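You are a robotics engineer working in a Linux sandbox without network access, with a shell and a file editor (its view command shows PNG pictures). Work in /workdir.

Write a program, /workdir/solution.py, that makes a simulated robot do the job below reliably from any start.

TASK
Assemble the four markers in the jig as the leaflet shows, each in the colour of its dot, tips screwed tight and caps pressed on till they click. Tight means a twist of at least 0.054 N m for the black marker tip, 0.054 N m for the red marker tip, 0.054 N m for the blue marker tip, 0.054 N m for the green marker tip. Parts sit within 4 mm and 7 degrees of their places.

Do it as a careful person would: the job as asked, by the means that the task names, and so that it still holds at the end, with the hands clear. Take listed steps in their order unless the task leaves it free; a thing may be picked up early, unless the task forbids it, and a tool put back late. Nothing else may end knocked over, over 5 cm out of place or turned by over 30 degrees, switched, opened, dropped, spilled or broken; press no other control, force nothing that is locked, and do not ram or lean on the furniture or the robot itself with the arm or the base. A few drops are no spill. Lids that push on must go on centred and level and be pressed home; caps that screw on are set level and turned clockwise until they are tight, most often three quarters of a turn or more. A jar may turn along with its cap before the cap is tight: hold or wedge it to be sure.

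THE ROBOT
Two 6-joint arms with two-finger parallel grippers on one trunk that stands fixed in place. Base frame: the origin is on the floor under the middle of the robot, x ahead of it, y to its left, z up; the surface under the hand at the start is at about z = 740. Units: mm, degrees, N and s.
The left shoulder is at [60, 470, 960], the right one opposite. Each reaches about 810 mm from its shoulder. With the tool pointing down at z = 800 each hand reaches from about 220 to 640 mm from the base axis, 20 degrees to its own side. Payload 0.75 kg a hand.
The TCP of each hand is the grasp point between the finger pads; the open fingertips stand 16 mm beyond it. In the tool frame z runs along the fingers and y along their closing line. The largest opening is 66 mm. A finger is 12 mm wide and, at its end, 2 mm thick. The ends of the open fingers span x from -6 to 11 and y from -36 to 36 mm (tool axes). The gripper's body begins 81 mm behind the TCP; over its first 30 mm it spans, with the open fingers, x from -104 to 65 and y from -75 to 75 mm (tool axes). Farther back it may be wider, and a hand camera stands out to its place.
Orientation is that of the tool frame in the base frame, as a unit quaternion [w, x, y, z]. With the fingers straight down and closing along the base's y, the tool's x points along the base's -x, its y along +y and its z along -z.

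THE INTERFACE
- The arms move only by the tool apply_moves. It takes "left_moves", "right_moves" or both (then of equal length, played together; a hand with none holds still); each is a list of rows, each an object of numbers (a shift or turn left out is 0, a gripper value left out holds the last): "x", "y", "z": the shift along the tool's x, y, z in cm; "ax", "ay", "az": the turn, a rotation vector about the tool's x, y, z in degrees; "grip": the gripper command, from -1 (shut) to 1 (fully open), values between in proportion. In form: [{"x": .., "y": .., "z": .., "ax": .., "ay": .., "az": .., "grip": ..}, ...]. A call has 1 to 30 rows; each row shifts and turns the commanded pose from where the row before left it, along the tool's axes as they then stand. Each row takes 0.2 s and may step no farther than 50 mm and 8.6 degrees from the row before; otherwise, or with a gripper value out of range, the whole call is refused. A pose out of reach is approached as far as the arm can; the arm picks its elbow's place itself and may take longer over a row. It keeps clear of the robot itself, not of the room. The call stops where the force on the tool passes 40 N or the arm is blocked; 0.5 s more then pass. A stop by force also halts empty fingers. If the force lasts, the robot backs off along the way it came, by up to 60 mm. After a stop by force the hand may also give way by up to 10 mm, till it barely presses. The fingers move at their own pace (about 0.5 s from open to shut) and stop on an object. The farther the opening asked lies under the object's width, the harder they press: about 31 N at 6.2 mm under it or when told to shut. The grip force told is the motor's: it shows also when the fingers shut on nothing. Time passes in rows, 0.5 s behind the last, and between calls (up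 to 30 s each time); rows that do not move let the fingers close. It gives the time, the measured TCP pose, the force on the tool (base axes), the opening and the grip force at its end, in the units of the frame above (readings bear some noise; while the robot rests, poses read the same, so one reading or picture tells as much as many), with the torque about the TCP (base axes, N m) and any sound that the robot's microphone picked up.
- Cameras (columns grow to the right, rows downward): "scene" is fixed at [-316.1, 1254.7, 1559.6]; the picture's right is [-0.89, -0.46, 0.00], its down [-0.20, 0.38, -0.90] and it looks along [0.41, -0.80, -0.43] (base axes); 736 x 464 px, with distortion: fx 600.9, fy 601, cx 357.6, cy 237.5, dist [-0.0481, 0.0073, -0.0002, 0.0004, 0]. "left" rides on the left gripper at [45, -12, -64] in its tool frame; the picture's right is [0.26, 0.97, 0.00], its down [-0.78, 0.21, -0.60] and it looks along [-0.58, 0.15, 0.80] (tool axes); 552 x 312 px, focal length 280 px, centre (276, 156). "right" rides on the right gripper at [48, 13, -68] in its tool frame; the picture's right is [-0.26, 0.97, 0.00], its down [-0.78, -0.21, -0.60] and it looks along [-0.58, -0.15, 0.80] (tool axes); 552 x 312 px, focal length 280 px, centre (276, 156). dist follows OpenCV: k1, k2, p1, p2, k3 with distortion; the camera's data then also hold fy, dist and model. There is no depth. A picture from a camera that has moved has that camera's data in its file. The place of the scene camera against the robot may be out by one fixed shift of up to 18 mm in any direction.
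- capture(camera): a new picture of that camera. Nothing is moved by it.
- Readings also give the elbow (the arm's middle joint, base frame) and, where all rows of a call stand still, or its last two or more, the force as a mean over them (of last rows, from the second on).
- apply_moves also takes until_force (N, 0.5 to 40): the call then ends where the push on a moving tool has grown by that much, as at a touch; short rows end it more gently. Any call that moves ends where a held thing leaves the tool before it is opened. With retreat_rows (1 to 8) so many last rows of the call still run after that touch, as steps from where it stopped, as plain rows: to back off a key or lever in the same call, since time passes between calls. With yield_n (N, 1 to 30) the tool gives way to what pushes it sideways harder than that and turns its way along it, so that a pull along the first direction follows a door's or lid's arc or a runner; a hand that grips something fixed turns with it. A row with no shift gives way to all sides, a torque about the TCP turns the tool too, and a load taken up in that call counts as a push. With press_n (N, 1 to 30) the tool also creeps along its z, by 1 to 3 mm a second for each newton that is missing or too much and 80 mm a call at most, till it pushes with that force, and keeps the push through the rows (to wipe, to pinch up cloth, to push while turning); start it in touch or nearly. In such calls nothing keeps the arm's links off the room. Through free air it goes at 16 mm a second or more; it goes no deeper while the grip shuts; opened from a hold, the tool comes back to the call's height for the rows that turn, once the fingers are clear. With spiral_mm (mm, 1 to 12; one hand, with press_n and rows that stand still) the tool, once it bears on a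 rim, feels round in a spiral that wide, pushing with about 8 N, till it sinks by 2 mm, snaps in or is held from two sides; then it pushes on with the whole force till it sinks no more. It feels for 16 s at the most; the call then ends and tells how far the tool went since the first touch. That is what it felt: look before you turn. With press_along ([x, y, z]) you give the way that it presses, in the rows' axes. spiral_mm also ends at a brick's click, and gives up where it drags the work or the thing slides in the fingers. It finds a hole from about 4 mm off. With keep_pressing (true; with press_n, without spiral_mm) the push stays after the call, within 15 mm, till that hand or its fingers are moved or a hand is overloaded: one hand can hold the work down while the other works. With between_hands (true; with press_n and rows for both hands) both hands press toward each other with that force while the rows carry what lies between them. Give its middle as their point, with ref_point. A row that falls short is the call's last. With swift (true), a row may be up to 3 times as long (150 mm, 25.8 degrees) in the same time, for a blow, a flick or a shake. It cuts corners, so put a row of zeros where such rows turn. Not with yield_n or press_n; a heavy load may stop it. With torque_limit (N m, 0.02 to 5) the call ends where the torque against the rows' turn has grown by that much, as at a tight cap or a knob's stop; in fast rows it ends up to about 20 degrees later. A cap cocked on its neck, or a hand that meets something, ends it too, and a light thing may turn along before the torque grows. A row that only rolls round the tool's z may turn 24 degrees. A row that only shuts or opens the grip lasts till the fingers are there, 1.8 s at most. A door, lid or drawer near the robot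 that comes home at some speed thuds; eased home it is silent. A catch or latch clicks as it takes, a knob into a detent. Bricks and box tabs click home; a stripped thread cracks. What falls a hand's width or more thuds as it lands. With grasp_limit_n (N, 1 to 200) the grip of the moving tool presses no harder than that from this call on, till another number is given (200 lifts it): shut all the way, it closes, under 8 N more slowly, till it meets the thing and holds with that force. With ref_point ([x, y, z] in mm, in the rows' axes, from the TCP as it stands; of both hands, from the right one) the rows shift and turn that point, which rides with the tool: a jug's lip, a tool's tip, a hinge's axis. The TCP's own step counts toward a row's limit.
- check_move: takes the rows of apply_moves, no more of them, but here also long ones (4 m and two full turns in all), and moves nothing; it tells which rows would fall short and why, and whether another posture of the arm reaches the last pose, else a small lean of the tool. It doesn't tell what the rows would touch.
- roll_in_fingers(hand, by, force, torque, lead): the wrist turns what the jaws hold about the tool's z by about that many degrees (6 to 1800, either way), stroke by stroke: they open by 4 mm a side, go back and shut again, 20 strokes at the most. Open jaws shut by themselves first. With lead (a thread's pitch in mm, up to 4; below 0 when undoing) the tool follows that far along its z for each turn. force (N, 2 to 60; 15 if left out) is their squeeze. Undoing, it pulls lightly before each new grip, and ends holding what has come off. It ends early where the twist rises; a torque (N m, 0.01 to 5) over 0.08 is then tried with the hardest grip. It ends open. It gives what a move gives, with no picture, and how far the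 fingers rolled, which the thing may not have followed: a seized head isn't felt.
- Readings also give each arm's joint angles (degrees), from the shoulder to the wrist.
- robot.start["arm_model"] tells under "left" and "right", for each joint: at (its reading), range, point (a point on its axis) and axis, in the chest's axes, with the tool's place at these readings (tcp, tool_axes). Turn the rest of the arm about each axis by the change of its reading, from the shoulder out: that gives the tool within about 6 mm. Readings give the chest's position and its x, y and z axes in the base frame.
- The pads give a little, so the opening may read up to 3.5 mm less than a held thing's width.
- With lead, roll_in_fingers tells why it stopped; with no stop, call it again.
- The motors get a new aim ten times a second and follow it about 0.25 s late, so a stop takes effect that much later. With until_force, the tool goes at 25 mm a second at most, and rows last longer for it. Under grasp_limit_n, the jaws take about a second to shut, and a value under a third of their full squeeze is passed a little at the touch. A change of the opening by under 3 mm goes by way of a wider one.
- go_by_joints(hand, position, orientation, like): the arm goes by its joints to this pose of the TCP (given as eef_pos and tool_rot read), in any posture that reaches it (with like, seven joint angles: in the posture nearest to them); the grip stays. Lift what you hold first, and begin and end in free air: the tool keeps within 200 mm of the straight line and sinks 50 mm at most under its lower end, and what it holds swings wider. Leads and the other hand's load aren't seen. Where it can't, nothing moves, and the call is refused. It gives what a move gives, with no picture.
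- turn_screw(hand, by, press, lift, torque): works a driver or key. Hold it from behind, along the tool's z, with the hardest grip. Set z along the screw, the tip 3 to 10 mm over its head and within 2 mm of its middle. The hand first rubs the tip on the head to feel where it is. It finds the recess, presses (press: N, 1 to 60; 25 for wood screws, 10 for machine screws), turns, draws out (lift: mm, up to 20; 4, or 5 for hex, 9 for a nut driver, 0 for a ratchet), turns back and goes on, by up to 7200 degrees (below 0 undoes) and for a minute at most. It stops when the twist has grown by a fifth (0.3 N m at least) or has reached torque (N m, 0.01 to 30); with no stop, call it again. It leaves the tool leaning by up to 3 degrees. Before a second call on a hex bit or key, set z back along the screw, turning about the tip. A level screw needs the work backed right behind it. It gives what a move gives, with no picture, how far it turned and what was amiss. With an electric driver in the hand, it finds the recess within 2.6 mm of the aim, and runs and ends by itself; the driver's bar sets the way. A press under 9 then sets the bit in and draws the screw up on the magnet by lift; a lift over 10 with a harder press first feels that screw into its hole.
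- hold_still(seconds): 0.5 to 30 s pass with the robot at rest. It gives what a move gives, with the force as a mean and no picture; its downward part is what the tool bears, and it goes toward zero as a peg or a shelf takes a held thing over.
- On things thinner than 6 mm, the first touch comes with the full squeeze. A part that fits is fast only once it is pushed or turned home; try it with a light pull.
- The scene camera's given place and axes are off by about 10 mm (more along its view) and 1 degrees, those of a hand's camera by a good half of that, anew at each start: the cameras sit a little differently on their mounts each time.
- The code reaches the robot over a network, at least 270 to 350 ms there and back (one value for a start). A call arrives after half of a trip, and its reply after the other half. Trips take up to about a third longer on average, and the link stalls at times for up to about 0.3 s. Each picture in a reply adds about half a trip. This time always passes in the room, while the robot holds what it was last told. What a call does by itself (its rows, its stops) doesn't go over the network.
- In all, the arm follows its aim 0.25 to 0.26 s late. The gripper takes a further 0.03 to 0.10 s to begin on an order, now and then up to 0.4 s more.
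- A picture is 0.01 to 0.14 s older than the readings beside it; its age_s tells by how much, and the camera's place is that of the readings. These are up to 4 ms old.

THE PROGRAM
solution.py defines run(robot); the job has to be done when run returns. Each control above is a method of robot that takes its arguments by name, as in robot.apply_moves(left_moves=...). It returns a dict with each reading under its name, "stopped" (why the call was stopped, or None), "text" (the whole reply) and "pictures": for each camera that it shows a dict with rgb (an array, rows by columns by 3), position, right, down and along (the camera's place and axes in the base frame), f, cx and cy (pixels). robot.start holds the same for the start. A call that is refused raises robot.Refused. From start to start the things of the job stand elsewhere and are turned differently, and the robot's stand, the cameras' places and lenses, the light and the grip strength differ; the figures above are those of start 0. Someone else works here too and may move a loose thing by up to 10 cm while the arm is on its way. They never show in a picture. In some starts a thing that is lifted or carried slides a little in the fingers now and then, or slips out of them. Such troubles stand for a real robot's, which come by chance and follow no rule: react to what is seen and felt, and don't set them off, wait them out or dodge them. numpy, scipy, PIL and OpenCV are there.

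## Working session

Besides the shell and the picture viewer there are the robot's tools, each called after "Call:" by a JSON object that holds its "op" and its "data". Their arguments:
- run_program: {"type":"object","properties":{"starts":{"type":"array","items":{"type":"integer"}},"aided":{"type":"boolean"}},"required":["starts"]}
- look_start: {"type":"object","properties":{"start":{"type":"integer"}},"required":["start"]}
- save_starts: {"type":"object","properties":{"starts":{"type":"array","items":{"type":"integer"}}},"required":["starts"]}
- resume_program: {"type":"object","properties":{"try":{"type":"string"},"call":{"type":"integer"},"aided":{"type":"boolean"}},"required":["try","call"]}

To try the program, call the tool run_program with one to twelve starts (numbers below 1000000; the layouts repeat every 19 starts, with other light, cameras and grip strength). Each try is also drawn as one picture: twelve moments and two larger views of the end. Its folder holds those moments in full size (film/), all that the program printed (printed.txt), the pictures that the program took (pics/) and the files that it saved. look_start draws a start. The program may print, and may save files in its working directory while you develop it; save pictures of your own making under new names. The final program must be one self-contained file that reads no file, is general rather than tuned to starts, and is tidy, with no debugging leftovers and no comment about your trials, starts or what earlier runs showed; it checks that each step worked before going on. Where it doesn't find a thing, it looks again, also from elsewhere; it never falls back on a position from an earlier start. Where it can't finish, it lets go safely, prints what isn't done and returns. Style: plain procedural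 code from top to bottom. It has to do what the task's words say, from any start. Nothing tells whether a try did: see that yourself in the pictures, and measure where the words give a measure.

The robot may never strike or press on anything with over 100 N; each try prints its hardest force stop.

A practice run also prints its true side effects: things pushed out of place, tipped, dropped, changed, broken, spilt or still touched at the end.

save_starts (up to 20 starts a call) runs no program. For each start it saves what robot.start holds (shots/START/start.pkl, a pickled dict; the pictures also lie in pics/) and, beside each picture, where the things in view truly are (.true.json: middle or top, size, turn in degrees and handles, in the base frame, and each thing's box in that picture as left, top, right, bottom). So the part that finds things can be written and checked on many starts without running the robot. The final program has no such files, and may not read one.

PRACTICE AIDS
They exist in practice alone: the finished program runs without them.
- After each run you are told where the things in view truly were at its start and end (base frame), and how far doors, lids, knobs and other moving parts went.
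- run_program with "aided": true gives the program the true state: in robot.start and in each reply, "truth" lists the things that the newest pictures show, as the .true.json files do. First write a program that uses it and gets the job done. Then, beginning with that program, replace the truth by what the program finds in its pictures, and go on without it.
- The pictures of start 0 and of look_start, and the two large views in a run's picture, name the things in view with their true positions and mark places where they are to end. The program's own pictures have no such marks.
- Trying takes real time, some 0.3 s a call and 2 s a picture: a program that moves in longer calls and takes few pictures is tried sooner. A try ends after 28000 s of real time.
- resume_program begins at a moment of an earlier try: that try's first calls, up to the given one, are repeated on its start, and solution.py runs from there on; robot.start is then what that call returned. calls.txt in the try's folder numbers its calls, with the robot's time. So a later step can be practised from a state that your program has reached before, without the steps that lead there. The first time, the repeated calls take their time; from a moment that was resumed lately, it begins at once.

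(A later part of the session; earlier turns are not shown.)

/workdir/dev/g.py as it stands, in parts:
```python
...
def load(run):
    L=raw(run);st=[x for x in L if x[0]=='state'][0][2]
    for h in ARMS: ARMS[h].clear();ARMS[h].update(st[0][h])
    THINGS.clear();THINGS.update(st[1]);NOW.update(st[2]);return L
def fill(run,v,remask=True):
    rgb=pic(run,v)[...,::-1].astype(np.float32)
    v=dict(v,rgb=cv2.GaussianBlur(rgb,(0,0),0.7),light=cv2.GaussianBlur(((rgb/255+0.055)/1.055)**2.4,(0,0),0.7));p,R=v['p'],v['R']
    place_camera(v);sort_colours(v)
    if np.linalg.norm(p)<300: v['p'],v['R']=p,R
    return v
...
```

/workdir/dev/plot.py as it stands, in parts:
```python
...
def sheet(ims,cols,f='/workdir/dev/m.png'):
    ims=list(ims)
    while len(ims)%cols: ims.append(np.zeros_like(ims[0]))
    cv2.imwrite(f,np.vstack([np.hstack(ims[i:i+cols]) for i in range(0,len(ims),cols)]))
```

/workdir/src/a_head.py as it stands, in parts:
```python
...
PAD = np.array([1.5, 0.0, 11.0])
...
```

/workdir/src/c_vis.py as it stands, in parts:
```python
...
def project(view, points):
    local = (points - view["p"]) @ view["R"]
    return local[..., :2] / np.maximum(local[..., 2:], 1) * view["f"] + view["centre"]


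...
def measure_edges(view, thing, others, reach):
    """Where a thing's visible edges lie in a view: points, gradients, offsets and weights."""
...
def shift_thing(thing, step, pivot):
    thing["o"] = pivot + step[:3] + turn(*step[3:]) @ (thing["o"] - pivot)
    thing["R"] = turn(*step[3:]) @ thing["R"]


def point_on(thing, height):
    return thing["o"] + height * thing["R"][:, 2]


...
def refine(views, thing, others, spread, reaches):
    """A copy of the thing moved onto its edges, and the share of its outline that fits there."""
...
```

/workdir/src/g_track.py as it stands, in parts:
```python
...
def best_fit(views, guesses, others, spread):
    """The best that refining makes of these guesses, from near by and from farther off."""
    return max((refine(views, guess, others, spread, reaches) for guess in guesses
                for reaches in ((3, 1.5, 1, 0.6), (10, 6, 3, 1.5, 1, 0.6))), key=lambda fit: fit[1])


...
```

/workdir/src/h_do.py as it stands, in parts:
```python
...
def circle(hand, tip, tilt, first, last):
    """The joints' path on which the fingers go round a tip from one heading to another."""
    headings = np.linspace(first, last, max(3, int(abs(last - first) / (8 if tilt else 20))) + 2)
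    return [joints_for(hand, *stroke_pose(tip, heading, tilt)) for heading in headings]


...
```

```bash
cd /workdir && cat > dev/w8.py <<'E'
exec(open('/workdir/dev/g.py').read())
ims=[]
for a in sys.argv[1:]:
    run,ns=a.split('@');L=load(run);ns=list(map(int,ns.split(',')))
    F=lambda n:[x for x in L if x[0]=='fit' and x[1]==n and np.linalg.norm(x[2][-1]['p'])<300][0]
    g0=F(ns[0])[3];pit=lambda h:np.degrees(np.arctan2(h['R'][0,2],-h['R'][2,2]))
    for n in ns:
        x=F(n);v=fill(run,x[2][-1]);o=[]
        for s in (-6,-4,-2,0,2):
            g=dict(g0);shift_thing(g,np.array([0,0,0,0,-s,0.]),PAD)
            f,q=refine([v],g,[],[3,1,8,1.5,0,1],(3,1.5,1,.6));P,G,of,w=measure_edges(v,f,[],2)
            o.append(f"{pit(f)-pit(g0):.0f}: q{q:.2f} rms{np.sqrt(np.average(np.minimum(of**2,1),weights=w)):.2f}")
        f,q=best_fit([v],[g0],[],[3,1,8,1.5,8,1]);f2,q2=best_fit([v],[g0],[],[3,1,8,1.5,1.5,1])
        print(run,n,*o,'| free %.1f tight %.1f'%(pit(f)-pit(g0),pit(f2)-pit(g0)))
        if n==ns[1]:
            f,q=refine([v],g0,[],[3,1,8,1.5,0,1],(3,1.5,1,.6));P,G,of,w=measure_edges(v,f,[],2);uv=project(v,P);c=project(v,point_on(f,52));k=4.2;S=760
            M=np.array([[k,0,200-k*c[0]],[0,k,S/2-k*c[1]]]);im=cv2.warpAffine((255*(v['rgb'][...,::-1]/255)**.7).astype(np.uint8),M,(400,S),flags=cv2.INTER_CUBIC)
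            for p,oo,ww in zip(uv@M[:,:2].T+M[:,2],of,w): cv2.circle(im,tuple((p*16).round().astype(int).tolist()),20,(0,255,255) if ww>0 and abs(oo)<.5 else (255,0,255) if ww==0 else (255,255,0),-1,cv2.LINE_AA,4)
            ims.append(im)
sheet(ims,3)
E
grep -h -B1 -A3 "insert.*barrel <h.* t[345]" runs/02[567]*/out.txt | grep "held" | awk '{for(i=1;i<=NF;i++) if($i=="dpitch" && ($(i+1)<-0.9||$(i+1)>0.9)) print}' | cut -c1-150; grep -l "dpitch -[23]" runs/02[567]*/out.txt | tr '\n' ' '; rm -f dev/m.png; python3 dev/w8.py 027_start89@48,50,55,109
```

```text
 101  225.5   held red-barrel True q1.00 [52.1 1.0 53.4] d [2.8 1.0 0.5] dpitch -1.7 mid [436.2 -38.6 833.4] T [429, -39] z793 y-118 t2
  47  114.4   held red-barrel True q0.81 [34.8 -0.2 67.1] d [1.7 -0.2 0.6] dpitch -2.8 mid [482.2 -0.1 841.5] T [479, -4] z803 y-90 t0
  48  121.5   held black-barrel True q0.76 [34.3 -0.4 65.5] d [0.9 -0.4 0.0] dpitch -1.2 mid [386.3 22.3 843.4] T [381, 22] z806 y-149 t0
  50  125.1   held black-barrel True q0.85 [35.8 -0.1 66.0] d [1.5 0.2 0.5] dpitch -2.2 mid [457.7 21.1 832.8] T [452, 21] z795 y-149 t1
runs/025_start57/out.txt runs/025_start59/out.txt runs/025_start60/out.txt runs/026_start78/out.txt runs/026_start79/out.txt runs/026_start82/out.txt runs/026_start83/out.txt runs/026_start87/out.txt runs/027_start105/out.txt runs/027_start89/out.txt runs/027_start90/out.txt runs/027_start93/out.txt 027_start89 48 -6: q0.84 rms0.59 -4: q0.86 rms0.59 -2: q0.76 rms0.53 -0: q0.90 rms0.37 2: q0.91 rms0.54 | free -1.2 tight 0.3
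027_start89 50 -6: q0.77 rms0.60 -4: q0.85 rms0.58 -2: q0.74 rms0.52 -0: q0.90 rms0.38 2: q0.86 rms0.52 | free 0.4 tight 0.3
027_start89 55 -6: q0.78 rms0.57 -4: q0.84 rms0.55 -2: q0.74 rms0.51 -0: q0.91 rms0.33 2: q0.79 rms0.47 | free -2.2 tight -0.1
027_start89 109 -6: q0.84 rms0.54 -4: q0.84 rms0.52 -2: q0.91 rms0.32 -0: q0.81 rms0.45 2: q0.81 rms0.56 | free -2.3 tight -0.8
```

View /workdir/dev/m.png

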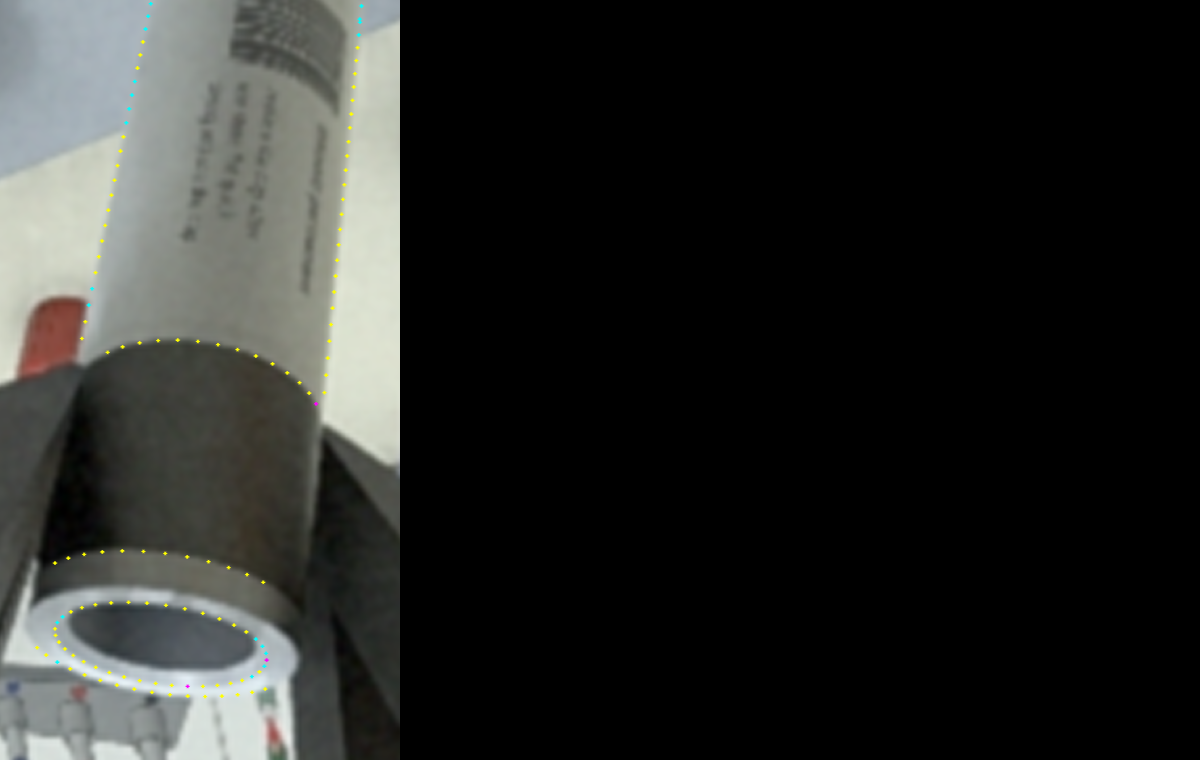

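```bash
cd /workdir && wc -l src/*.py && cat dev/build.sh && cat src/a_head.py src/b_kin.py src/c_vis.py
```

```text
  109 src/a_head.py
   81 src/b_kin.py
  414 src/c_vis.py
  175 src/d_move.py
  105 src/e_look.py
  118 src/f_plan.py
  169 src/g_track.py
  341 src/h_do.py
   92 src/z_dev.py
 1604 total
# build.sh [final] : concatenates the sources into solution.py
cd /workdir
if [ "$1" = final ]; then cat src/[a-x]_*.py > solution.py; else cat src/[a-x]_*.py $1 src/z_dev.py > solution.py; fi
python3 -m py_compile solution.py && wc -l solution.py
"""Assemble four markers in their jig: barrels, ink cores, screwed tips, pressed caps.

Lengths are in mm and angles in degrees. A thing is a dict with its kind, its colour, the
middle of its foot "o" and its axes "R", whose z runs from the foot to the top. A part also
tells whether it is "lost" from sight, "fitted" in the jig, and "fast" (tight or clicked home).
"""
from itertools import product

import cv2
import numpy as np
from scipy.optimize import minimize
from scipy.spatial import cKDTree
from scipy.spatial.transform import Rotation

# ---------------------------------------------------------------- the kit

TABLE = 740.0
UP = np.array([0.0, 0.0, 1.0])
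COLOURS = ("black", "red", "blue", "green")
PARTS = ("barrel", "core", "tip", "cap")

# Outlines of the round bodies as (height, radius, paint of the stretch that begins here).
AIR, INK, WHITE, GREY, DARK = range(5)
PROFILE = {
    "barrel": [(0, 0, INK), (0, 10.8, INK), (4, 11, WHITE), (56, 11.1, INK), (75, 11.1, WHITE),
               (78, 11.05, WHITE), (78, 8.6, DARK), (4, 8.6, DARK), (4, 0, AIR)],
    "core": [(0, 0, INK), (0, 7, INK), (86, 7, INK), (86, 0, AIR)],
    "tip": [(0, 0, DARK), (0, 10.7, INK), (19.9, 10.7, INK), (19.9, 8, WHITE), (30.2, 8.1, WHITE), (40, 4, WHITE),
            (43, 4, WHITE), (43, 3, INK), (48.5, 2.8, INK), (52, 1, INK), (52, 0, AIR)],
    "cap": [(0, 0, INK), (0, 11.3, INK), (41, 11.1, INK), (41, 0, AIR)],
    "socket": [(16, 17, GREY), (42.4, 17, WHITE), (42.4, 12.8, DARK), (16, 11.5, DARK), (16, 0, AIR)],
    "dot": [(16.6, 8.4, INK), (16.6, 0, AIR)],
}
LENGTH = {"barrel": 78, "core": 86, "tip": 52, "cap": 41, "socket": 42, "dot": 17}
RADIUS = {"barrel": 11, "core": 7, "tip": 10.6, "cap": 11.5, "socket": 17, "dot": 8.4}
SOCKET_PITCH = 75.0
DOT_OFFSET = -31.1
RACK_FLOOR, RACK_TOP = 6.0, 18.0
# Heights over the table of a part's foot: where it meets its base, is let go and ends up.
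MOUTH = {"barrel": 42, "core": 94, "tip": 106, "cap": 138}
RELEASE = {"barrel": 18, "core": 31, "tip": 96, "cap": 114}
SEAT = {"barrel": 16, "core": 20, "tip": 94, "cap": 114}
# How far a tip turns and sinks on its thread, the twist (N m) that makes it tight, and the
# sideways push (N) that keeps its barrel from turning along.
THREAD_TURN, THREAD_RISE = 900, 4.0
TIGHT, WEDGE = 0.054, 2.4
# How high over its foot a part is held.
GRIP = {"barrel": 64, "core": 72, "tip": 13, "cap": 28}

# Places that tell the kinds apart, as (across, toward the camera, height): in the ink, free of
# ink (below it, above it, to either side) and in plain white or grey.
PROBES = {
    "barrel": ([(a, b, z) for z in (66, 61, 70) for a, b in ((0, 11), (-6, 9), (6, 9))],
               [[(a, 12, 50) for a in (-4, 0, 4)], [(a, 9.4, 78) for a in (-3, 0, 3)],
                [(-15, 4, z) for z in (60, 66, 72)], [(15, 4, z) for z in (60, 66, 72)]],
               [(a, 9, z) for z in (12, 30, 48) for a in (-5, 5)] + [(-9.4, 0, 78), (9.4, 0, 78)]),
    "core": ([(a, 0, z) for z in (50, 20, 35, 65, 82) for a in (0, -3, 3)],
             [[(a, 11, -3) for a in (-3, 0, 3)], [(a, -10, 90) for a in (-3, 0, 3)],
              [(-10, 0, z) for z in (25, 50, 75)], [(10, 0, z) for z in (25, 50, 75)]], []),
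    "tip": ([(a, b, z) for z in (11, 6, 16) for a, b in ((0, 10), (-6, 8), (6, 8))],
            [[(a, 14, -3) for a in (-4, 0, 4)], [(a, 5, 29) for a in (-2, 0, 2)],
             [(-14.5, 2, z) for z in (4, 10, 16)], [(14.5, 2, z) for z in (4, 10, 16)]],
            [(a, 5, z) for z in (27, 33) for a in (-3, 0, 3)]),
    "cap": ([(a, b, z) for b, z in ((0, 20), (7, 3), (3, 12), (-3, 29), (-7, 38)) for a in (0, -7, 7)],
            [[(a, 14.5, -3) for a in (-4, 0, 4)], [(a, -14.5, 44) for a in (-4, 0, 4)],
             [(-15, 0, z) for z in (8, 20, 33)], [(15, 0, z) for z in (8, 20, 33)]], []),
    "dot": ([(a, b, 16.6) for a, b in ((0, 0), (-5, 0), (5, 0), (0, -5), (0, 5))],
            [[(a, b, 16.6)] * 3 for a, b in ((0, 12.5), (0, -12.5), (-12, 0), (12, 0))],
            [(a, b, 16.6) for a in (-9, 9) for b in (-9, 9)]),
}
SEEN = 0.5  # the share of its outline that has to fit where a thing is expected
FOUND = 0.72  # the evidence that is asked of a part that was searched for

# ---------------------------------------------------------------- the robot

SIDE = {"left": 1, "right": -1}
UPPER_ARM, FOREARM, HAND = 305.9, 300.0, 199.8
# A finger's edges as the hand camera sees them; y counts from the inner face of its tip.
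FINGER_EDGES = np.array([[(14.1, 16.6, -16.2), (7.7, 2.5, 16)], [(7.7, 0, 16), (-2.1, 0, 16.1)],
                         [(-2.1, 0, 16.1), (-17.5, 4.3, -26.2)]])
FINGER_ROOT = np.array([(x, y, z) for x in (-30, 24) for y in (6, 28) for z in (-44, -58)])
# The gripper as balls (x, y, z, radius); the y of a finger's ball counts from its inner face.
FINGER_BALLS = np.array([(3, 1, 13, 4.5), (2, 4, 3, 7), (0, 8, -10, 11), (0, 12, -28, 16),
                         (12, 15, -48, 14), (-12, 15, -48, 14)])
BODY_BALLS = np.array([(0, y, -75, 20) for y in (-60, -30, 0, 30, 60)]
                      + [(56, -15, -84, 16), (56, 15, -84, 16), (-95, 0, -115, 32), (-50, 0, -105, 25),
                         (0, 0, -45, 10), (0, 0, -120, 35), (0, 0, -160, 35), (0, 0, -200, 40)])
PAD = np.array([1.5, 0.0, 11.0])
HOVER = 60.0
ALL_ROUND = range(0, 360, 15)
LOWEST_JOINTS = np.array([-120, -80, 12, -173, 8, -173])
HIGHEST_JOINTS = np.array([120, 80.5, 160, 173, 125, 173])
JOINT_MARGIN = np.array([10, 1.5, 6, 20, 5, 5])
# Each joint's stiffness (N m for a radian), its friction (degrees), and how much it sags and
# how much more it rubs for each metre of the hand's lever.
STIFFNESS = np.array([43, 200, 200, 78, 37, 10.4])
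FRICTION = np.array([0.12, 0.22, 0.33, 0.19, 0.24, 0.15])
SAG = np.array([0, 2.9, 1.1, 4.4, 4.0, 0])
RUB = np.array([0, 1.75, 0, 0, 0, 0])
# How far off may be: the camera's place and turn on the hand, the joints' zeros, the arm's foot.
CALIBRATION_SPREAD = np.array([6, 6, 6, 0.5, 0.5, 0.5, 2, 0.7, 0.7, 5, 1.5, 4, 3, 3, 3])
# Where the left hand looks from, as (x, y, z, heading, tilt); the right one mirrors it.
SURVEY_POSES = [(330, 340, 960, -35, 15), (520, 430, 1010, -90, 0), (280, 130, 1060, -55, 0), (330, 60, 930, -25, 0),
                (420, 130, 1010, 75, 0), (240, 90, 1060, -10, 0), (240, 250, 1060, -5, 0), (240, 400, 1060, 0, -5)]

ARMS = {"left": {}, "right": {}}
THINGS = {}
NOW = {}


# ---------------------------------------------------------------- geometry and kinematics

def unit(v):
    return v / (np.linalg.norm(v, axis=-1, keepdims=True) + 1e-12)


def turn(*vector):
    return Rotation.from_rotvec(vector, degrees=True).as_matrix()


def angle_between(a, b):
    return np.degrees(np.arccos(np.clip(a @ b, -1, 1)))


def heading_of(v):
    return np.degrees(np.arctan2(v[1], v[0]))


def ring(radius, z=0, count=8):
    angles = np.linspace(0, 2 * np.pi, count, endpoint=False)
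    return np.c_[radius * np.cos(angles), radius * np.sin(angles), np.full(count, z)]


def part_axes(bearing, lean):
    return turn(0, 0, bearing) @ turn(0, lean, 0)


def tool_axes(heading, tilt):
    """Fingers down, leaning toward the heading by the tilt, closing level."""
    return part_axes(heading, 180 - tilt)


def forward(hand, q):
    upper = turn(0, 0, q[0]) @ turn(0, q[1], 0)
    fore = upper @ turn(0, q[2], 0)
    R = fore @ turn(0, 0, q[3]) @ turn(0, q[4], 0) @ turn(0, 0, q[5])
    return ARMS[hand]["shoulder"] + UPPER_ARM * upper[:, 2] + FOREARM * fore[:, 2] + HAND * R[:, 2], R


def inverse(hand, p, R):
    """Joint angles for a tool pose; a pose out of reach comes out with a straight elbow."""
    wrist = p - HAND * R[:, 2] - ARMS[hand]["shoulder"]
    elbow = np.arccos(np.clip((wrist @ wrist - UPPER_ARM ** 2 - FOREARM ** 2) / (2 * UPPER_ARM * FOREARM), -1, 1))
    lean = (np.arctan2(np.hypot(*wrist[:2]), wrist[2])
            - np.arctan2(FOREARM * np.sin(elbow), UPPER_ARM + FOREARM * np.cos(elbow)))
    q = np.degrees([np.arctan2(wrist[1], wrist[0]), lean, elbow])
    W = (turn(0, 0, q[0]) @ turn(0, q[1] + q[2], 0)).T @ R
    rolls = np.degrees([np.arctan2(W[1, 2], W[0, 2]), np.arctan2(W[2, 1], -W[2, 0])])
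    return np.r_[q, rolls[0], angle_between(W[:, 2], UP), rolls[1]]


def true_pose(hand, q):
    """Where the tool truly is when the motors read q."""
    calibration = ARMS[hand]["calibration"]
    p, R = forward(hand, q + calibration[6:12])
    return p + calibration[12:], R


def joints_for(hand, p, R):
    """What the motors have to read for the tool to be truly at this pose."""
    calibration = ARMS[hand]["calibration"]
    return inverse(hand, p - calibration[12:], R) - calibration[6:12]


def read_pose(hand):
    w, x, y, z = NOW["reading"][hand + "_tool_rot"]
    return np.array(NOW["reading"][hand + "_eef_pos"], float), Rotation.from_quat([x, y, z, w]).as_matrix()


def joints(hand):
    return inverse(hand, *read_pose(hand))


def tool(hand):
    return true_pose(hand, joints(hand))


def opening(hand):
    return NOW["reading"][hand + "_grip_width"]


# ---------------------------------------------------------------- pictures

def camera_pose(picture):
    axes = np.array([picture["right"], picture["down"], picture["along"]]).T
    return np.array(picture["position"], float), Rotation.from_matrix(axes).as_matrix()


def on_the_hand(view):
    """The view with its camera's place given in the tool frame."""
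    arm = ARMS[view["hand"]]
    p, R = arm["mount"]
    return dict(view, p=p + arm["calibration"][:3], R=turn(*arm["calibration"][3:6]) @ R)


def place_camera(view):
    """Work out where the camera truly was and which pixels its fingers hide."""
    local = on_the_hand(view)
    p, R = view["tool"] = true_pose(view["hand"], view["q"])
    view["p"], view["R"] = p + R @ local["p"], R @ local["R"]
    free = np.ones(view["rgb"].shape[:2], np.float32)
    for side in (-1, 1):
        corners = (np.vstack([*FINGER_EDGES, FINGER_ROOT]) + [0, view["opening"] / 2, 0]) * [1, side, 1]
        cv2.fillConvexPoly(free, cv2.convexHull(project(local, corners).round().astype(np.int32)), 0)
    view["free"] = cv2.erode(free, np.ones((7, 7)), borderType=cv2.BORDER_CONSTANT, borderValue=0)


def make_view(hand, picture):
    mount_p, mount_R = ARMS[hand]["mount"]
    p, R = camera_pose(picture)
    R = R @ mount_R.T
    rgb = np.asarray(picture["rgb"], np.float32)
    view = dict(hand=hand, q=inverse(hand, p - R @ mount_p, R), opening=opening(hand), f=picture["f"],
                centre=np.array([picture["cx"], picture["cy"]]) - 0.5, rgb=cv2.GaussianBlur(rgb, (0, 0), 0.7),
                light=cv2.GaussianBlur(((rgb / 255 + 0.055) / 1.055) ** 2.4, (0, 0), 0.7))
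    place_camera(view)
    return view


def table_colour(views):
    """The colour that the bare table has in these pictures of one camera."""
    spots = table_grid(20, TABLE, (280, 600), (-480, 480))
    seen = np.vstack([sample(v["rgb"], project(v, spots))[sample(v["free"], project(v, spots)) > 0.9] for v in views])
    return np.median(seen[seen[:, 1] > np.median(seen[:, 1])], axis=0)


def sort_colours(view):
    """Rate each pixel for every paint from 0 to 1, judged against the table's colour."""
    level = (view["rgb"] + 8) / (ARMS[view["hand"]]["table"] + 8)
    red, blue = np.log(level[..., 0] / level[..., 1]), np.log(level[..., 2] / level[..., 1])
    bright = level.max(axis=2)
    warm = red + 0.5 * blue
    dull = np.minimum(0.24 - abs(warm - 0.02), 0.36 - blue) / 0.1
    like = dict(red=(warm - 0.22) / 0.2, green=(-warm - 0.14) / 0.2, blue=np.minimum(blue - 0.23, 0.5 - warm) / 0.17,
                black=np.minimum((0.52 - bright) / 0.17, dull),
                plain=np.minimum.reduce([(blue - 0.015) / 0.035, dull, (bright - 0.25) / 0.15]),
                wood=np.minimum.reduce([(red - blue - 0.2) / 0.1, dull, (bright - 0.35) / 0.15]),
                table=np.minimum((0.07 - np.hypot(red, blue)) / 0.03, (bright - 0.4) / 0.2))
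    view["like"] = {name: np.clip(value, 0, 1).astype(np.float32) for name, value in like.items()}


def project(view, points):
    local = (points - view["p"]) @ view["R"]
    return local[..., :2] / np.maximum(local[..., 2:], 1) * view["f"] + view["centre"]


def sample(image, pixels):
    flat = np.clip(pixels, -5, 5000).reshape(-1, 2).astype(np.float32)
    grid = np.resize(flat, (len(flat) // 1024 + 1, 1024, 2))
    values = cv2.remap(image, grid, None, cv2.INTER_LINEAR, borderMode=cv2.BORDER_REPLICATE)
    return values.reshape(-1, *image.shape[2:])[:len(flat)].reshape(pixels.shape[:-1] + image.shape[2:])


def table_grid(step, z, x_range=(200, 820), y_range=(-720, 720)):
    x, y = np.meshgrid(np.arange(*x_range, step), np.arange(*y_range, step))
    return np.c_[x.ravel(), y.ravel(), np.full(x.size, z)]


# ---------------------------------------------------------------- finding things

def rate(views, kind, colour, feet, axis=UP):
    """How well a body with its foot at each of these places agrees with the views, 0 to 1."""
    ink, clear, plain = PROBES[kind]
    probes = np.vstack([ink, *clear] + ([plain] if plain else []))
    total, weights = np.zeros(len(feet)), np.zeros(len(feet))
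    for view in views:
        across = np.cross(axis, unit(view["p"] - feet - axis * ink[0][2]))
        axes = np.stack(np.broadcast_arrays(unit(across), np.cross(unit(across), axis), axis), axis=1)
        pixels = project(view, feet[:, None] + probes @ axes)
        like = sample(view["like"][colour], pixels)
        score = like[:, :len(ink)].mean(axis=1) ** 2
        score *= (1 - 0.8 * like[:, len(ink):len(ink) + 12].reshape(-1, 4, 3).mean(axis=2)).prod(axis=1)
        if plain:
            score *= 0.2 + 0.8 * sample(view["like"]["plain"], pixels[:, -len(plain):]).mean(axis=1)
        weight = (sample(view["free"], pixels).mean(axis=1) > 0.9) * (0.1 + np.linalg.norm(across, axis=1))
        total += weight * score
        weights += weight
    return total / (weights + 0.05 * min(len(views), 6))


def best_places(views, kind, colour, feet, axis=UP, count=1):
    """The best of these places for a body, as (rating, foot), no two of them close together."""
    _, forth, height = PROBES[kind][0][0]
    middles, inked = feet + axis * height, np.zeros(len(feet), bool)
    for view in views:
        pixels = project(view, middles + forth * unit(np.cross(np.cross(axis, view["p"] - middles), axis)))
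        inked |= sample(view["like"][colour] * view["free"], pixels) > 0.5
    feet = np.vstack([feet[:1], feet[inked]])
    ratings = rate(views, kind, colour, feet, axis)
    found = []
    for _ in range(count):
< truncated lines 317-340 >
...ls), weights + free
    return total / weights


def find_jig(views):
    """The jig, from its row of dots and its grey plate; None if it does not show."""
    turns = np.array([turn(0, 0, yaw) for yaw in np.arange(0, 360, 1.0)])
    dots = np.array([[(i - 1.5) * SOCKET_PITCH, DOT_OFFSET, 0] for i in range(4)])
    plate = np.array([(x, y, 16) for x in (-140, -75, 0, 75, 140) for y in (-36, 0, 36)])
    best, jig = 0.15, None
    for dot, colour in list(zip(dots, COLOURS))[1:]:
        for _, foot in best_places(views, "dot", colour, table_grid(3, TABLE), count=3):
            middles = foot - turns @ dot
            rating = np.mean([rate(views, "dot", c, middles + turns @ d) for d, c in zip(dots, COLOURS)], axis=0)
            rating *= share(views, "plain", middles[:, None] + plate @ turns.transpose(0, 2, 1)).mean(axis=1) ** 2
            if rating.max() > best:
                best, jig = rating.max(), new_thing("jig", None, middles[rating.argmax()], turns[rating.argmax()])
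    return jig


# ---------------------------------------------------------------- measuring by edges

def paints_seen(view, bodies, pixels):
    """Cast a ray through each pixel: the paint that it meets first, and on which body."""
    rays = np.c_[(pixels - view["centre"]) / view["f"], np.ones(len(pixels))] @ view["R"].T
    nearest, paint, owner = np.full(len(rays), np.inf), np.full(len(rays), AIR), np.full(len(rays), -1)
    for index, body in enumerate(bodies):
        eye, d = (view["p"] - body["o"]) @ body["R"], rays @ body["R"] + 1e-9
        dd, de, ee = (d[:, :2] ** 2).sum(axis=1), d[:, :2] @ eye[:2], eye[:2] @ eye[:2]
        profile = PROFILE[body["kind"]]
        for (z0, r0, surface), (z1, r1, _) in zip(profile, profile[1:]):
            if z0 == z1:
                t = (z0 - eye[2]) / d[:, 2]
                squared = dd * t * t + 2 * de * t + ee
                hits = [(t, (squared - r0 ** 2) * (squared - r1 ** 2) <= 0)]
            else:
                slope = (r1 - r0) / (z1 - z0)
                r = r0 + slope * (eye[2] - z0)
                a, b = dd - (slope * d[:, 2]) ** 2, de - r * slope * d[:, 2]
                root = np.sqrt(np.maximum(b * b - a * (ee - r * r), 0))
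                hits = [(t, (root > 0) & (abs(eye[2] + t * d[:, 2] - (z0 + z1) / 2) <= abs(z1 - z0) / 2))
                        for t in ((-b - root) / a, (-b + root) / a)]
            for t, hit in hits:
                hit &= (t > 0) & (t < nearest)
                nearest[hit], paint[hit], owner[hit] = t[hit], surface, index
    return paint, owner


def outline(view, body):
    """Points on a body's rings and flanks, each with the way that the line runs there."""
    eye = (view["p"] - body["o"]) @ body["R"]
    profile = PROFILE[body["kind"]]
    points, ways = [], []
    for (z0, r0, _), (z1, r1, _) in zip(profile, profile[1:]):
        a = np.linspace(0, 2 * np.pi, int(13 * r0 ** 0.5), endpoint=False)
        points.append(np.c_[r0 * np.cos(a), r0 * np.sin(a), z0 + 0 * a])
        ways.append(np.c_[-np.sin(a), np.cos(a), 0 * a])
        grazing = (r0 + (r1 - r0) / max(z1 - z0, 1) * (eye[2] - z0)) / (np.hypot(*eye[:2]) + 1e-9)
        if z1 > z0 + 2 and abs(grazing) < 1:
            for a in np.arctan2(eye[1], eye[0]) + np.array([-1, 1]) * np.arccos(grazing):
                ends = [np.array([r * np.cos(a), r * np.sin(a), z]) for z, r in ((z0, r0), (z1, r1))]
                points.append(np.linspace(*ends, int((z1 - z0) / 2) + 3)[1:-1])
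                ways.append(np.tile(unit(ends[1] - ends[0]), (len(points[-1]), 1)))
    return np.vstack(points) @ body["R"].T + body["o"], np.vstack(ways) @ body["R"].T


def pixel_gradient(view, points, normals):
    """How many pixels each point moves along its normal for a mm along each axis."""
    local = (points - view["p"]) @ view["R"]
    along = -(normals * local[:, :2]).sum(axis=1) / local[:, 2]
    return (np.c_[normals, along] * view["f"] / local[:, 2:]) @ view["R"].T


def nearest_step(view, pixels, normals, reach, rise):
    """Along each normal, the offset of the likeliest edge and its weight; rise rates the step."""
    t = np.arange(-reach - 2, reach + 2.01, 0.5)
    lines = pixels[:, None] + t[:, None] * normals[:, None]
    light = sample(view["light"], lines)
    steep = np.linalg.norm(light[:, 6:-2] - light[:, 2:-6], axis=2)
    level, tone = rise(lines), np.log(sample(view["rgb"], lines) + 30)
    contrast = np.clip(np.linalg.norm(tone[:, 7:-1] - tone[:, 1:-7], axis=2) / 0.25, 0, 0.35)
    rating = np.clip(level[:, 8:] - level[:, :-8], contrast, 1) * sample(view["free"], lines[:, 4:-4])
    before, here, after = steep[:, :-2], steep[:, 1:-1], steep[:, 2:]
    rating, t = rating[:, 1:-1] * ((here >= before) & (here > after)), t[5:-5]
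    best = np.arange(len(pixels)), np.argmax(rating * here ** 0.25 * np.exp(-0.5 * (t / reach) ** 2), axis=1)
    nudge = np.clip(0.5 * (before - after)[best] / ((before - 2 * here + after)[best] - 1e-9), -1, 1)
    return t[best[1]] + 0.5 * nudge, np.where(rating[best] > 0.25, rating[best], 0)


def measure_edges(view, thing, others, reach):
    """Where a thing's visible edges lie in a view: points, gradients, offsets and weights."""
    own = bodies_of(thing)
    bodies = own + [body for other in others for body in bodies_of(other)]
    points, ways = (np.vstack(column) for column in zip(*[outline(view, body) for body in own]))
    pixels = project(view, points)
    normals = unit(project(view, points + 0.1 * ways) - pixels)[:, ::-1] * [1, -1]
    shown = sample(view["free"], pixels) > 0.9
    points, pixels, normals = points[shown], pixels[shown], normals[shown]
    beside = np.vstack([pixels + step * normals for step in (-2, -0.2, 0.2, 2)])
    paint, owner = (seen.reshape(4, -1) for seen in paints_seen(view, bodies, beside))
    clean = (paint[0] == paint[1]) & (paint[1] != paint[2]) & (paint[2] == paint[3])
    clean &= ((owner[1:3] >= 0) & (owner[1:3] < len(own))).any(axis=0)
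    points, pixels, normals, paint = points[clean], pixels[clean], normals[clean], paint[1:3, clean]
    colour = np.array([body["colour"] for body in bodies])[owner[1:3, clean]]

    def rise(lines):
        shade = np.array([0, 0, 2, 0, -2])[paint]
        brightness = np.log(sample(view["rgb"], lines).mean(axis=2) + 8) / 0.3
        level = np.sign(shade[1] - shade[0])[:, None] * brightness
        bare = (paint == AIR).any(axis=0) & (thing["kind"] != "jig")
        level[bare] = np.sign(shade[1] - shade[0])[bare, None] * sample(view["like"]["plain"], lines[bare])
        level[(paint == INK).any(axis=0)] = 0
        for name in COLOURS:
            inked = ((paint == INK) & (colour == name)).astype(float)
            like = sample(view["like"][name], lines) / 0.4 if name != "black" else -brightness
            level += (inked[1] - inked[0])[:, None] * like
        return level

    return (points, pixel_gradient(view, points, normals), *nearest_step(view, pixels, normals, reach, rise))


def motion_gradient(points, gradient, pivot):
    """Gradient for a shift (mm) and a turn (degrees) about the pivot."""
    return np.c_[gradient, np.radians(np.cross(points - pivot, gradient))]


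def robust_step(J, offsets, weights, scale, spread, strayed):
    """Least squares that shrugs off outliers and is drawn back by how far it has strayed."""
    step = np.zeros(J.shape[1])
    pull = (4 * scale / np.maximum(spread, 1e-3)) ** 2
    for _ in range(6):
        w = weights / (1 + ((offsets - J @ step) / scale) ** 2) ** 1.5
        step = np.linalg.solve(J.T @ (w[:, None] * J) + np.diag(pull), J.T @ (w * offsets) - pull * strayed)
    return step


def shift_thing(thing, step, pivot):
    thing["o"] = pivot + step[:3] + turn(*step[3:]) @ (thing["o"] - pivot)
    thing["R"] = turn(*step[3:]) @ thing["R"]


def point_on(thing, height):
    return thing["o"] + height * thing["R"][:, 2]


def middle_of(part):
    return point_on(part, LENGTH[part["kind"]] / 2)


def refine(views, thing, others, spread, reaches):
    """A copy of the thing moved onto its edges, and the share of its outline that fits there."""
    thing, strayed = dict(thing), np.zeros(6)
    for reach in reaches:
        pivot = point_on(thing, GRIP.get(thing["kind"], 0))
        pixels = max(2, round(reach * views[-1]["f"] / np.linalg.norm(pivot - views[-1]["p"])))
        edges = [measure_edges(view, thing, others, pixels) for view in views]
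        points, gradient, offsets, weights = (np.concatenate(column) for column in zip(*edges))
        J = motion_gradient(points, gradient, pivot)
        step = robust_step(J, offsets, weights, pixels / 3, np.array(spread), strayed)
        shift_thing(thing, step, pivot)
        strayed += step
    return thing, np.sum((weights > 0) & (abs(offsets - J @ step) < 1.2)) / max(len(points), 20 * len(views))


# ---------------------------------------------------------------- calibration

def finger_lines(local):
    """Points on the fingers' edges, their pixels and the normals that lead off the fingers."""
    points, normals = [], []
    for side in (-1, 1):
        for ends, count in zip((FINGER_EDGES + [0, local["opening"] / 2, 0]) * [1, side, 1], (25, 8, 25)):
            points.append(ends[0] + np.linspace(0.12, 0.9, count)[:, None] * (ends[1] - ends[0]))
            way = unit(np.diff(project(local, ends), axis=0)[0])
            normals.append(np.tile(side * way[::-1] * [-1, 1], (count, 1)))
    return np.vstack(points), project(local, np.vstack(points)), np.vstack(normals)


def finger_view(views):
    """One picture of a hand's fingers with the room washed out, and a first fit of the mount."""
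    arm = ARMS[views[0]["hand"]]
    view = dict(views[0], **{key: np.percentile([v[key] for v in views], 75, axis=0).astype(np.float32)
                             for key in ("rgb", "light")})
    view["room"] = np.clip((view["rgb"].mean(axis=2) / arm["table"].mean() - 0.25) / 0.3, 0, 1)
    for blur in (20, 10, 4):
        room = cv2.GaussianBlur(view["room"], (0, 0), blur)

        def misfit(shift):
            _, pixels, normals = finger_lines(dict(view, p=arm["mount"][0] + shift, R=arm["mount"][1]))
            return (sample(room, pixels - blur * normals) - sample(room, pixels + blur * normals)).sum()

        first = arm["calibration"][:3] + np.vstack([np.zeros(3), 3 * np.eye(3)])
        arm["calibration"][:3] = minimize(misfit, first[0], method="Nelder-Mead",
                                          options=dict(initial_simplex=first, xatol=0.1, fatol=0.1)).x
    return view


def adjust_all(views, finger_views, things, measure, scale):
    """One step that moves the arms' calibration and the things to fit all views."""
    columns = {"left": 0, "right": 15}
    blocks = []
    for view in finger_views:
        local = on_the_hand(view)
        points, pixels, normals = finger_lines(local)
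        local["free"] = np.ones_like(view["room"])
        offsets, weights = nearest_step(local, pixels, normals, 6, lambda lines: 2 * sample(view["room"], lines))
        J = np.zeros((len(points), 30 + 6 * len(things)))
        gradient = pixel_gradient(local, points, normals)
        J[:, columns[view["hand"]]:][:, :6] = -motion_gradient(points, gradient, local["p"])
        blocks.append((J, offsets, weights))
    for view in views:
        calibration = ARMS[view["hand"]]["calibration"]
        effect = np.zeros((6, 15))
        for k in range(15):
            calibration[k] += 0.01
            p, R = true_pose(view["hand"], view["q"])
            local = on_the_hand(view)
            effect[:3, k] = (p + R @ local["p"] - view["p"]) / 0.01
            effect[3:, k] = Rotation.from_matrix(R @ local["R"] @ view["R"].T).as_rotvec(degrees=True) / 0.01
            calibration[k] -= 0.01
        for index, thing in enumerate(things):
            points, gradient, offsets, weights = measure(view, thing)
            J = np.zeros((len(points), 30 + 6 * len(things)))
            J[:, columns[view["hand"]]:][:, :15] = -motion_gradient(points, gradient, view["p"]) @ effect
            J[:, 30 + 6 * index:][:, :6] = motion_gradient(points, gradient, thing["o"])
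            blocks.append((J, offsets, weights))
    J, offsets, weights = (np.concatenate(column) for column in zip(*blocks))
    spread = np.r_[CALIBRATION_SPREAD, CALIBRATION_SPREAD, np.tile([300, 300, 0, 0, 0, 20], len(things))]
    strayed = np.r_[ARMS["left"]["calibration"], ARMS["right"]["calibration"], np.zeros(6 * len(things))]
    step = robust_step(J, offsets, weights, scale, spread * max(1, scale / 1.5), strayed)
    for hand, first in columns.items():
        ARMS[hand]["calibration"] += step[first:first + 15]
    for thing, motion in zip(things, step[30:].reshape(-1, 6)):
        shift_thing(thing, motion, thing["o"])
    for view in views:
        place_camera(view)


def resting_height(kind):
    return TABLE + RACK_FLOOR * (kind == "core")


def landmark(views, kind, colour):
    """The middle of a thing's ink with its pixel in each view that shows it, as a list of one or none."""
    found = [(view, *best_places([view], kind, colour, table_grid(4, resting_height(kind)))[0]) for view in views]
    found = [(view, rating, foot + UP * PROBES[kind][0][0][2]) for view, rating, foot in found if rating > 0.45]
    if len(found) < 2:
        return []
    ratings, places = np.array([rating for _, rating, _ in found]), np.array([place for _, _, place in found])
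    support = np.exp(-np.linalg.norm(places[:, None] - places, axis=2) / 30) @ ratings ** 2
    pixels = {id(view): (project(view, place), rating) for view, rating, place in found}
    return [dict(new_thing(kind, colour, places[support.argmax()]), pixels=pixels)]


def calibrate_roughly(views, finger_views):
    """Tie the views together by the coloured parts and dots that each shows on its own."""
    marks = [mark for kind, colour in product(PARTS + ("dot",), COLOURS[1:]) for mark in landmark(views, kind, colour)]

    def measure(view, mark):
        expected, points = project(view, mark["o"]), np.array([mark["o"]] * 2)
        pixel, rating = mark["pixels"].get(id(view), (expected, 0))
        return points, pixel_gradient(view, points, np.eye(2)), pixel - expected, np.full(2, 10 * rating)

    for scale in (30, 20, 12, 8, 5, 3, 2):
        adjust_all(views, finger_views, marks, measure, scale)


def calibrate_finely(views, finger_views):
    things = [thing for thing in THINGS.values() if not thing.get("lost")]
    for reach in (5, 4, 3, 2):
        def measure(view, thing):
            return measure_edges(view, thing, neighbours(thing), reach)

        adjust_all(views, finger_views, things, measure, reach / 3)


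def neighbours(thing):
    """The things near enough to hide some of this one."""
    others = [other for key, other in THINGS.items() if key != (thing["kind"], thing["colour"])]
    return [other for other in others if not other.get("lost")
            and np.linalg.norm(other["o"] - thing["o"]) < (220 if "jig" in (thing["kind"], other["kind"]) else 130)]
```

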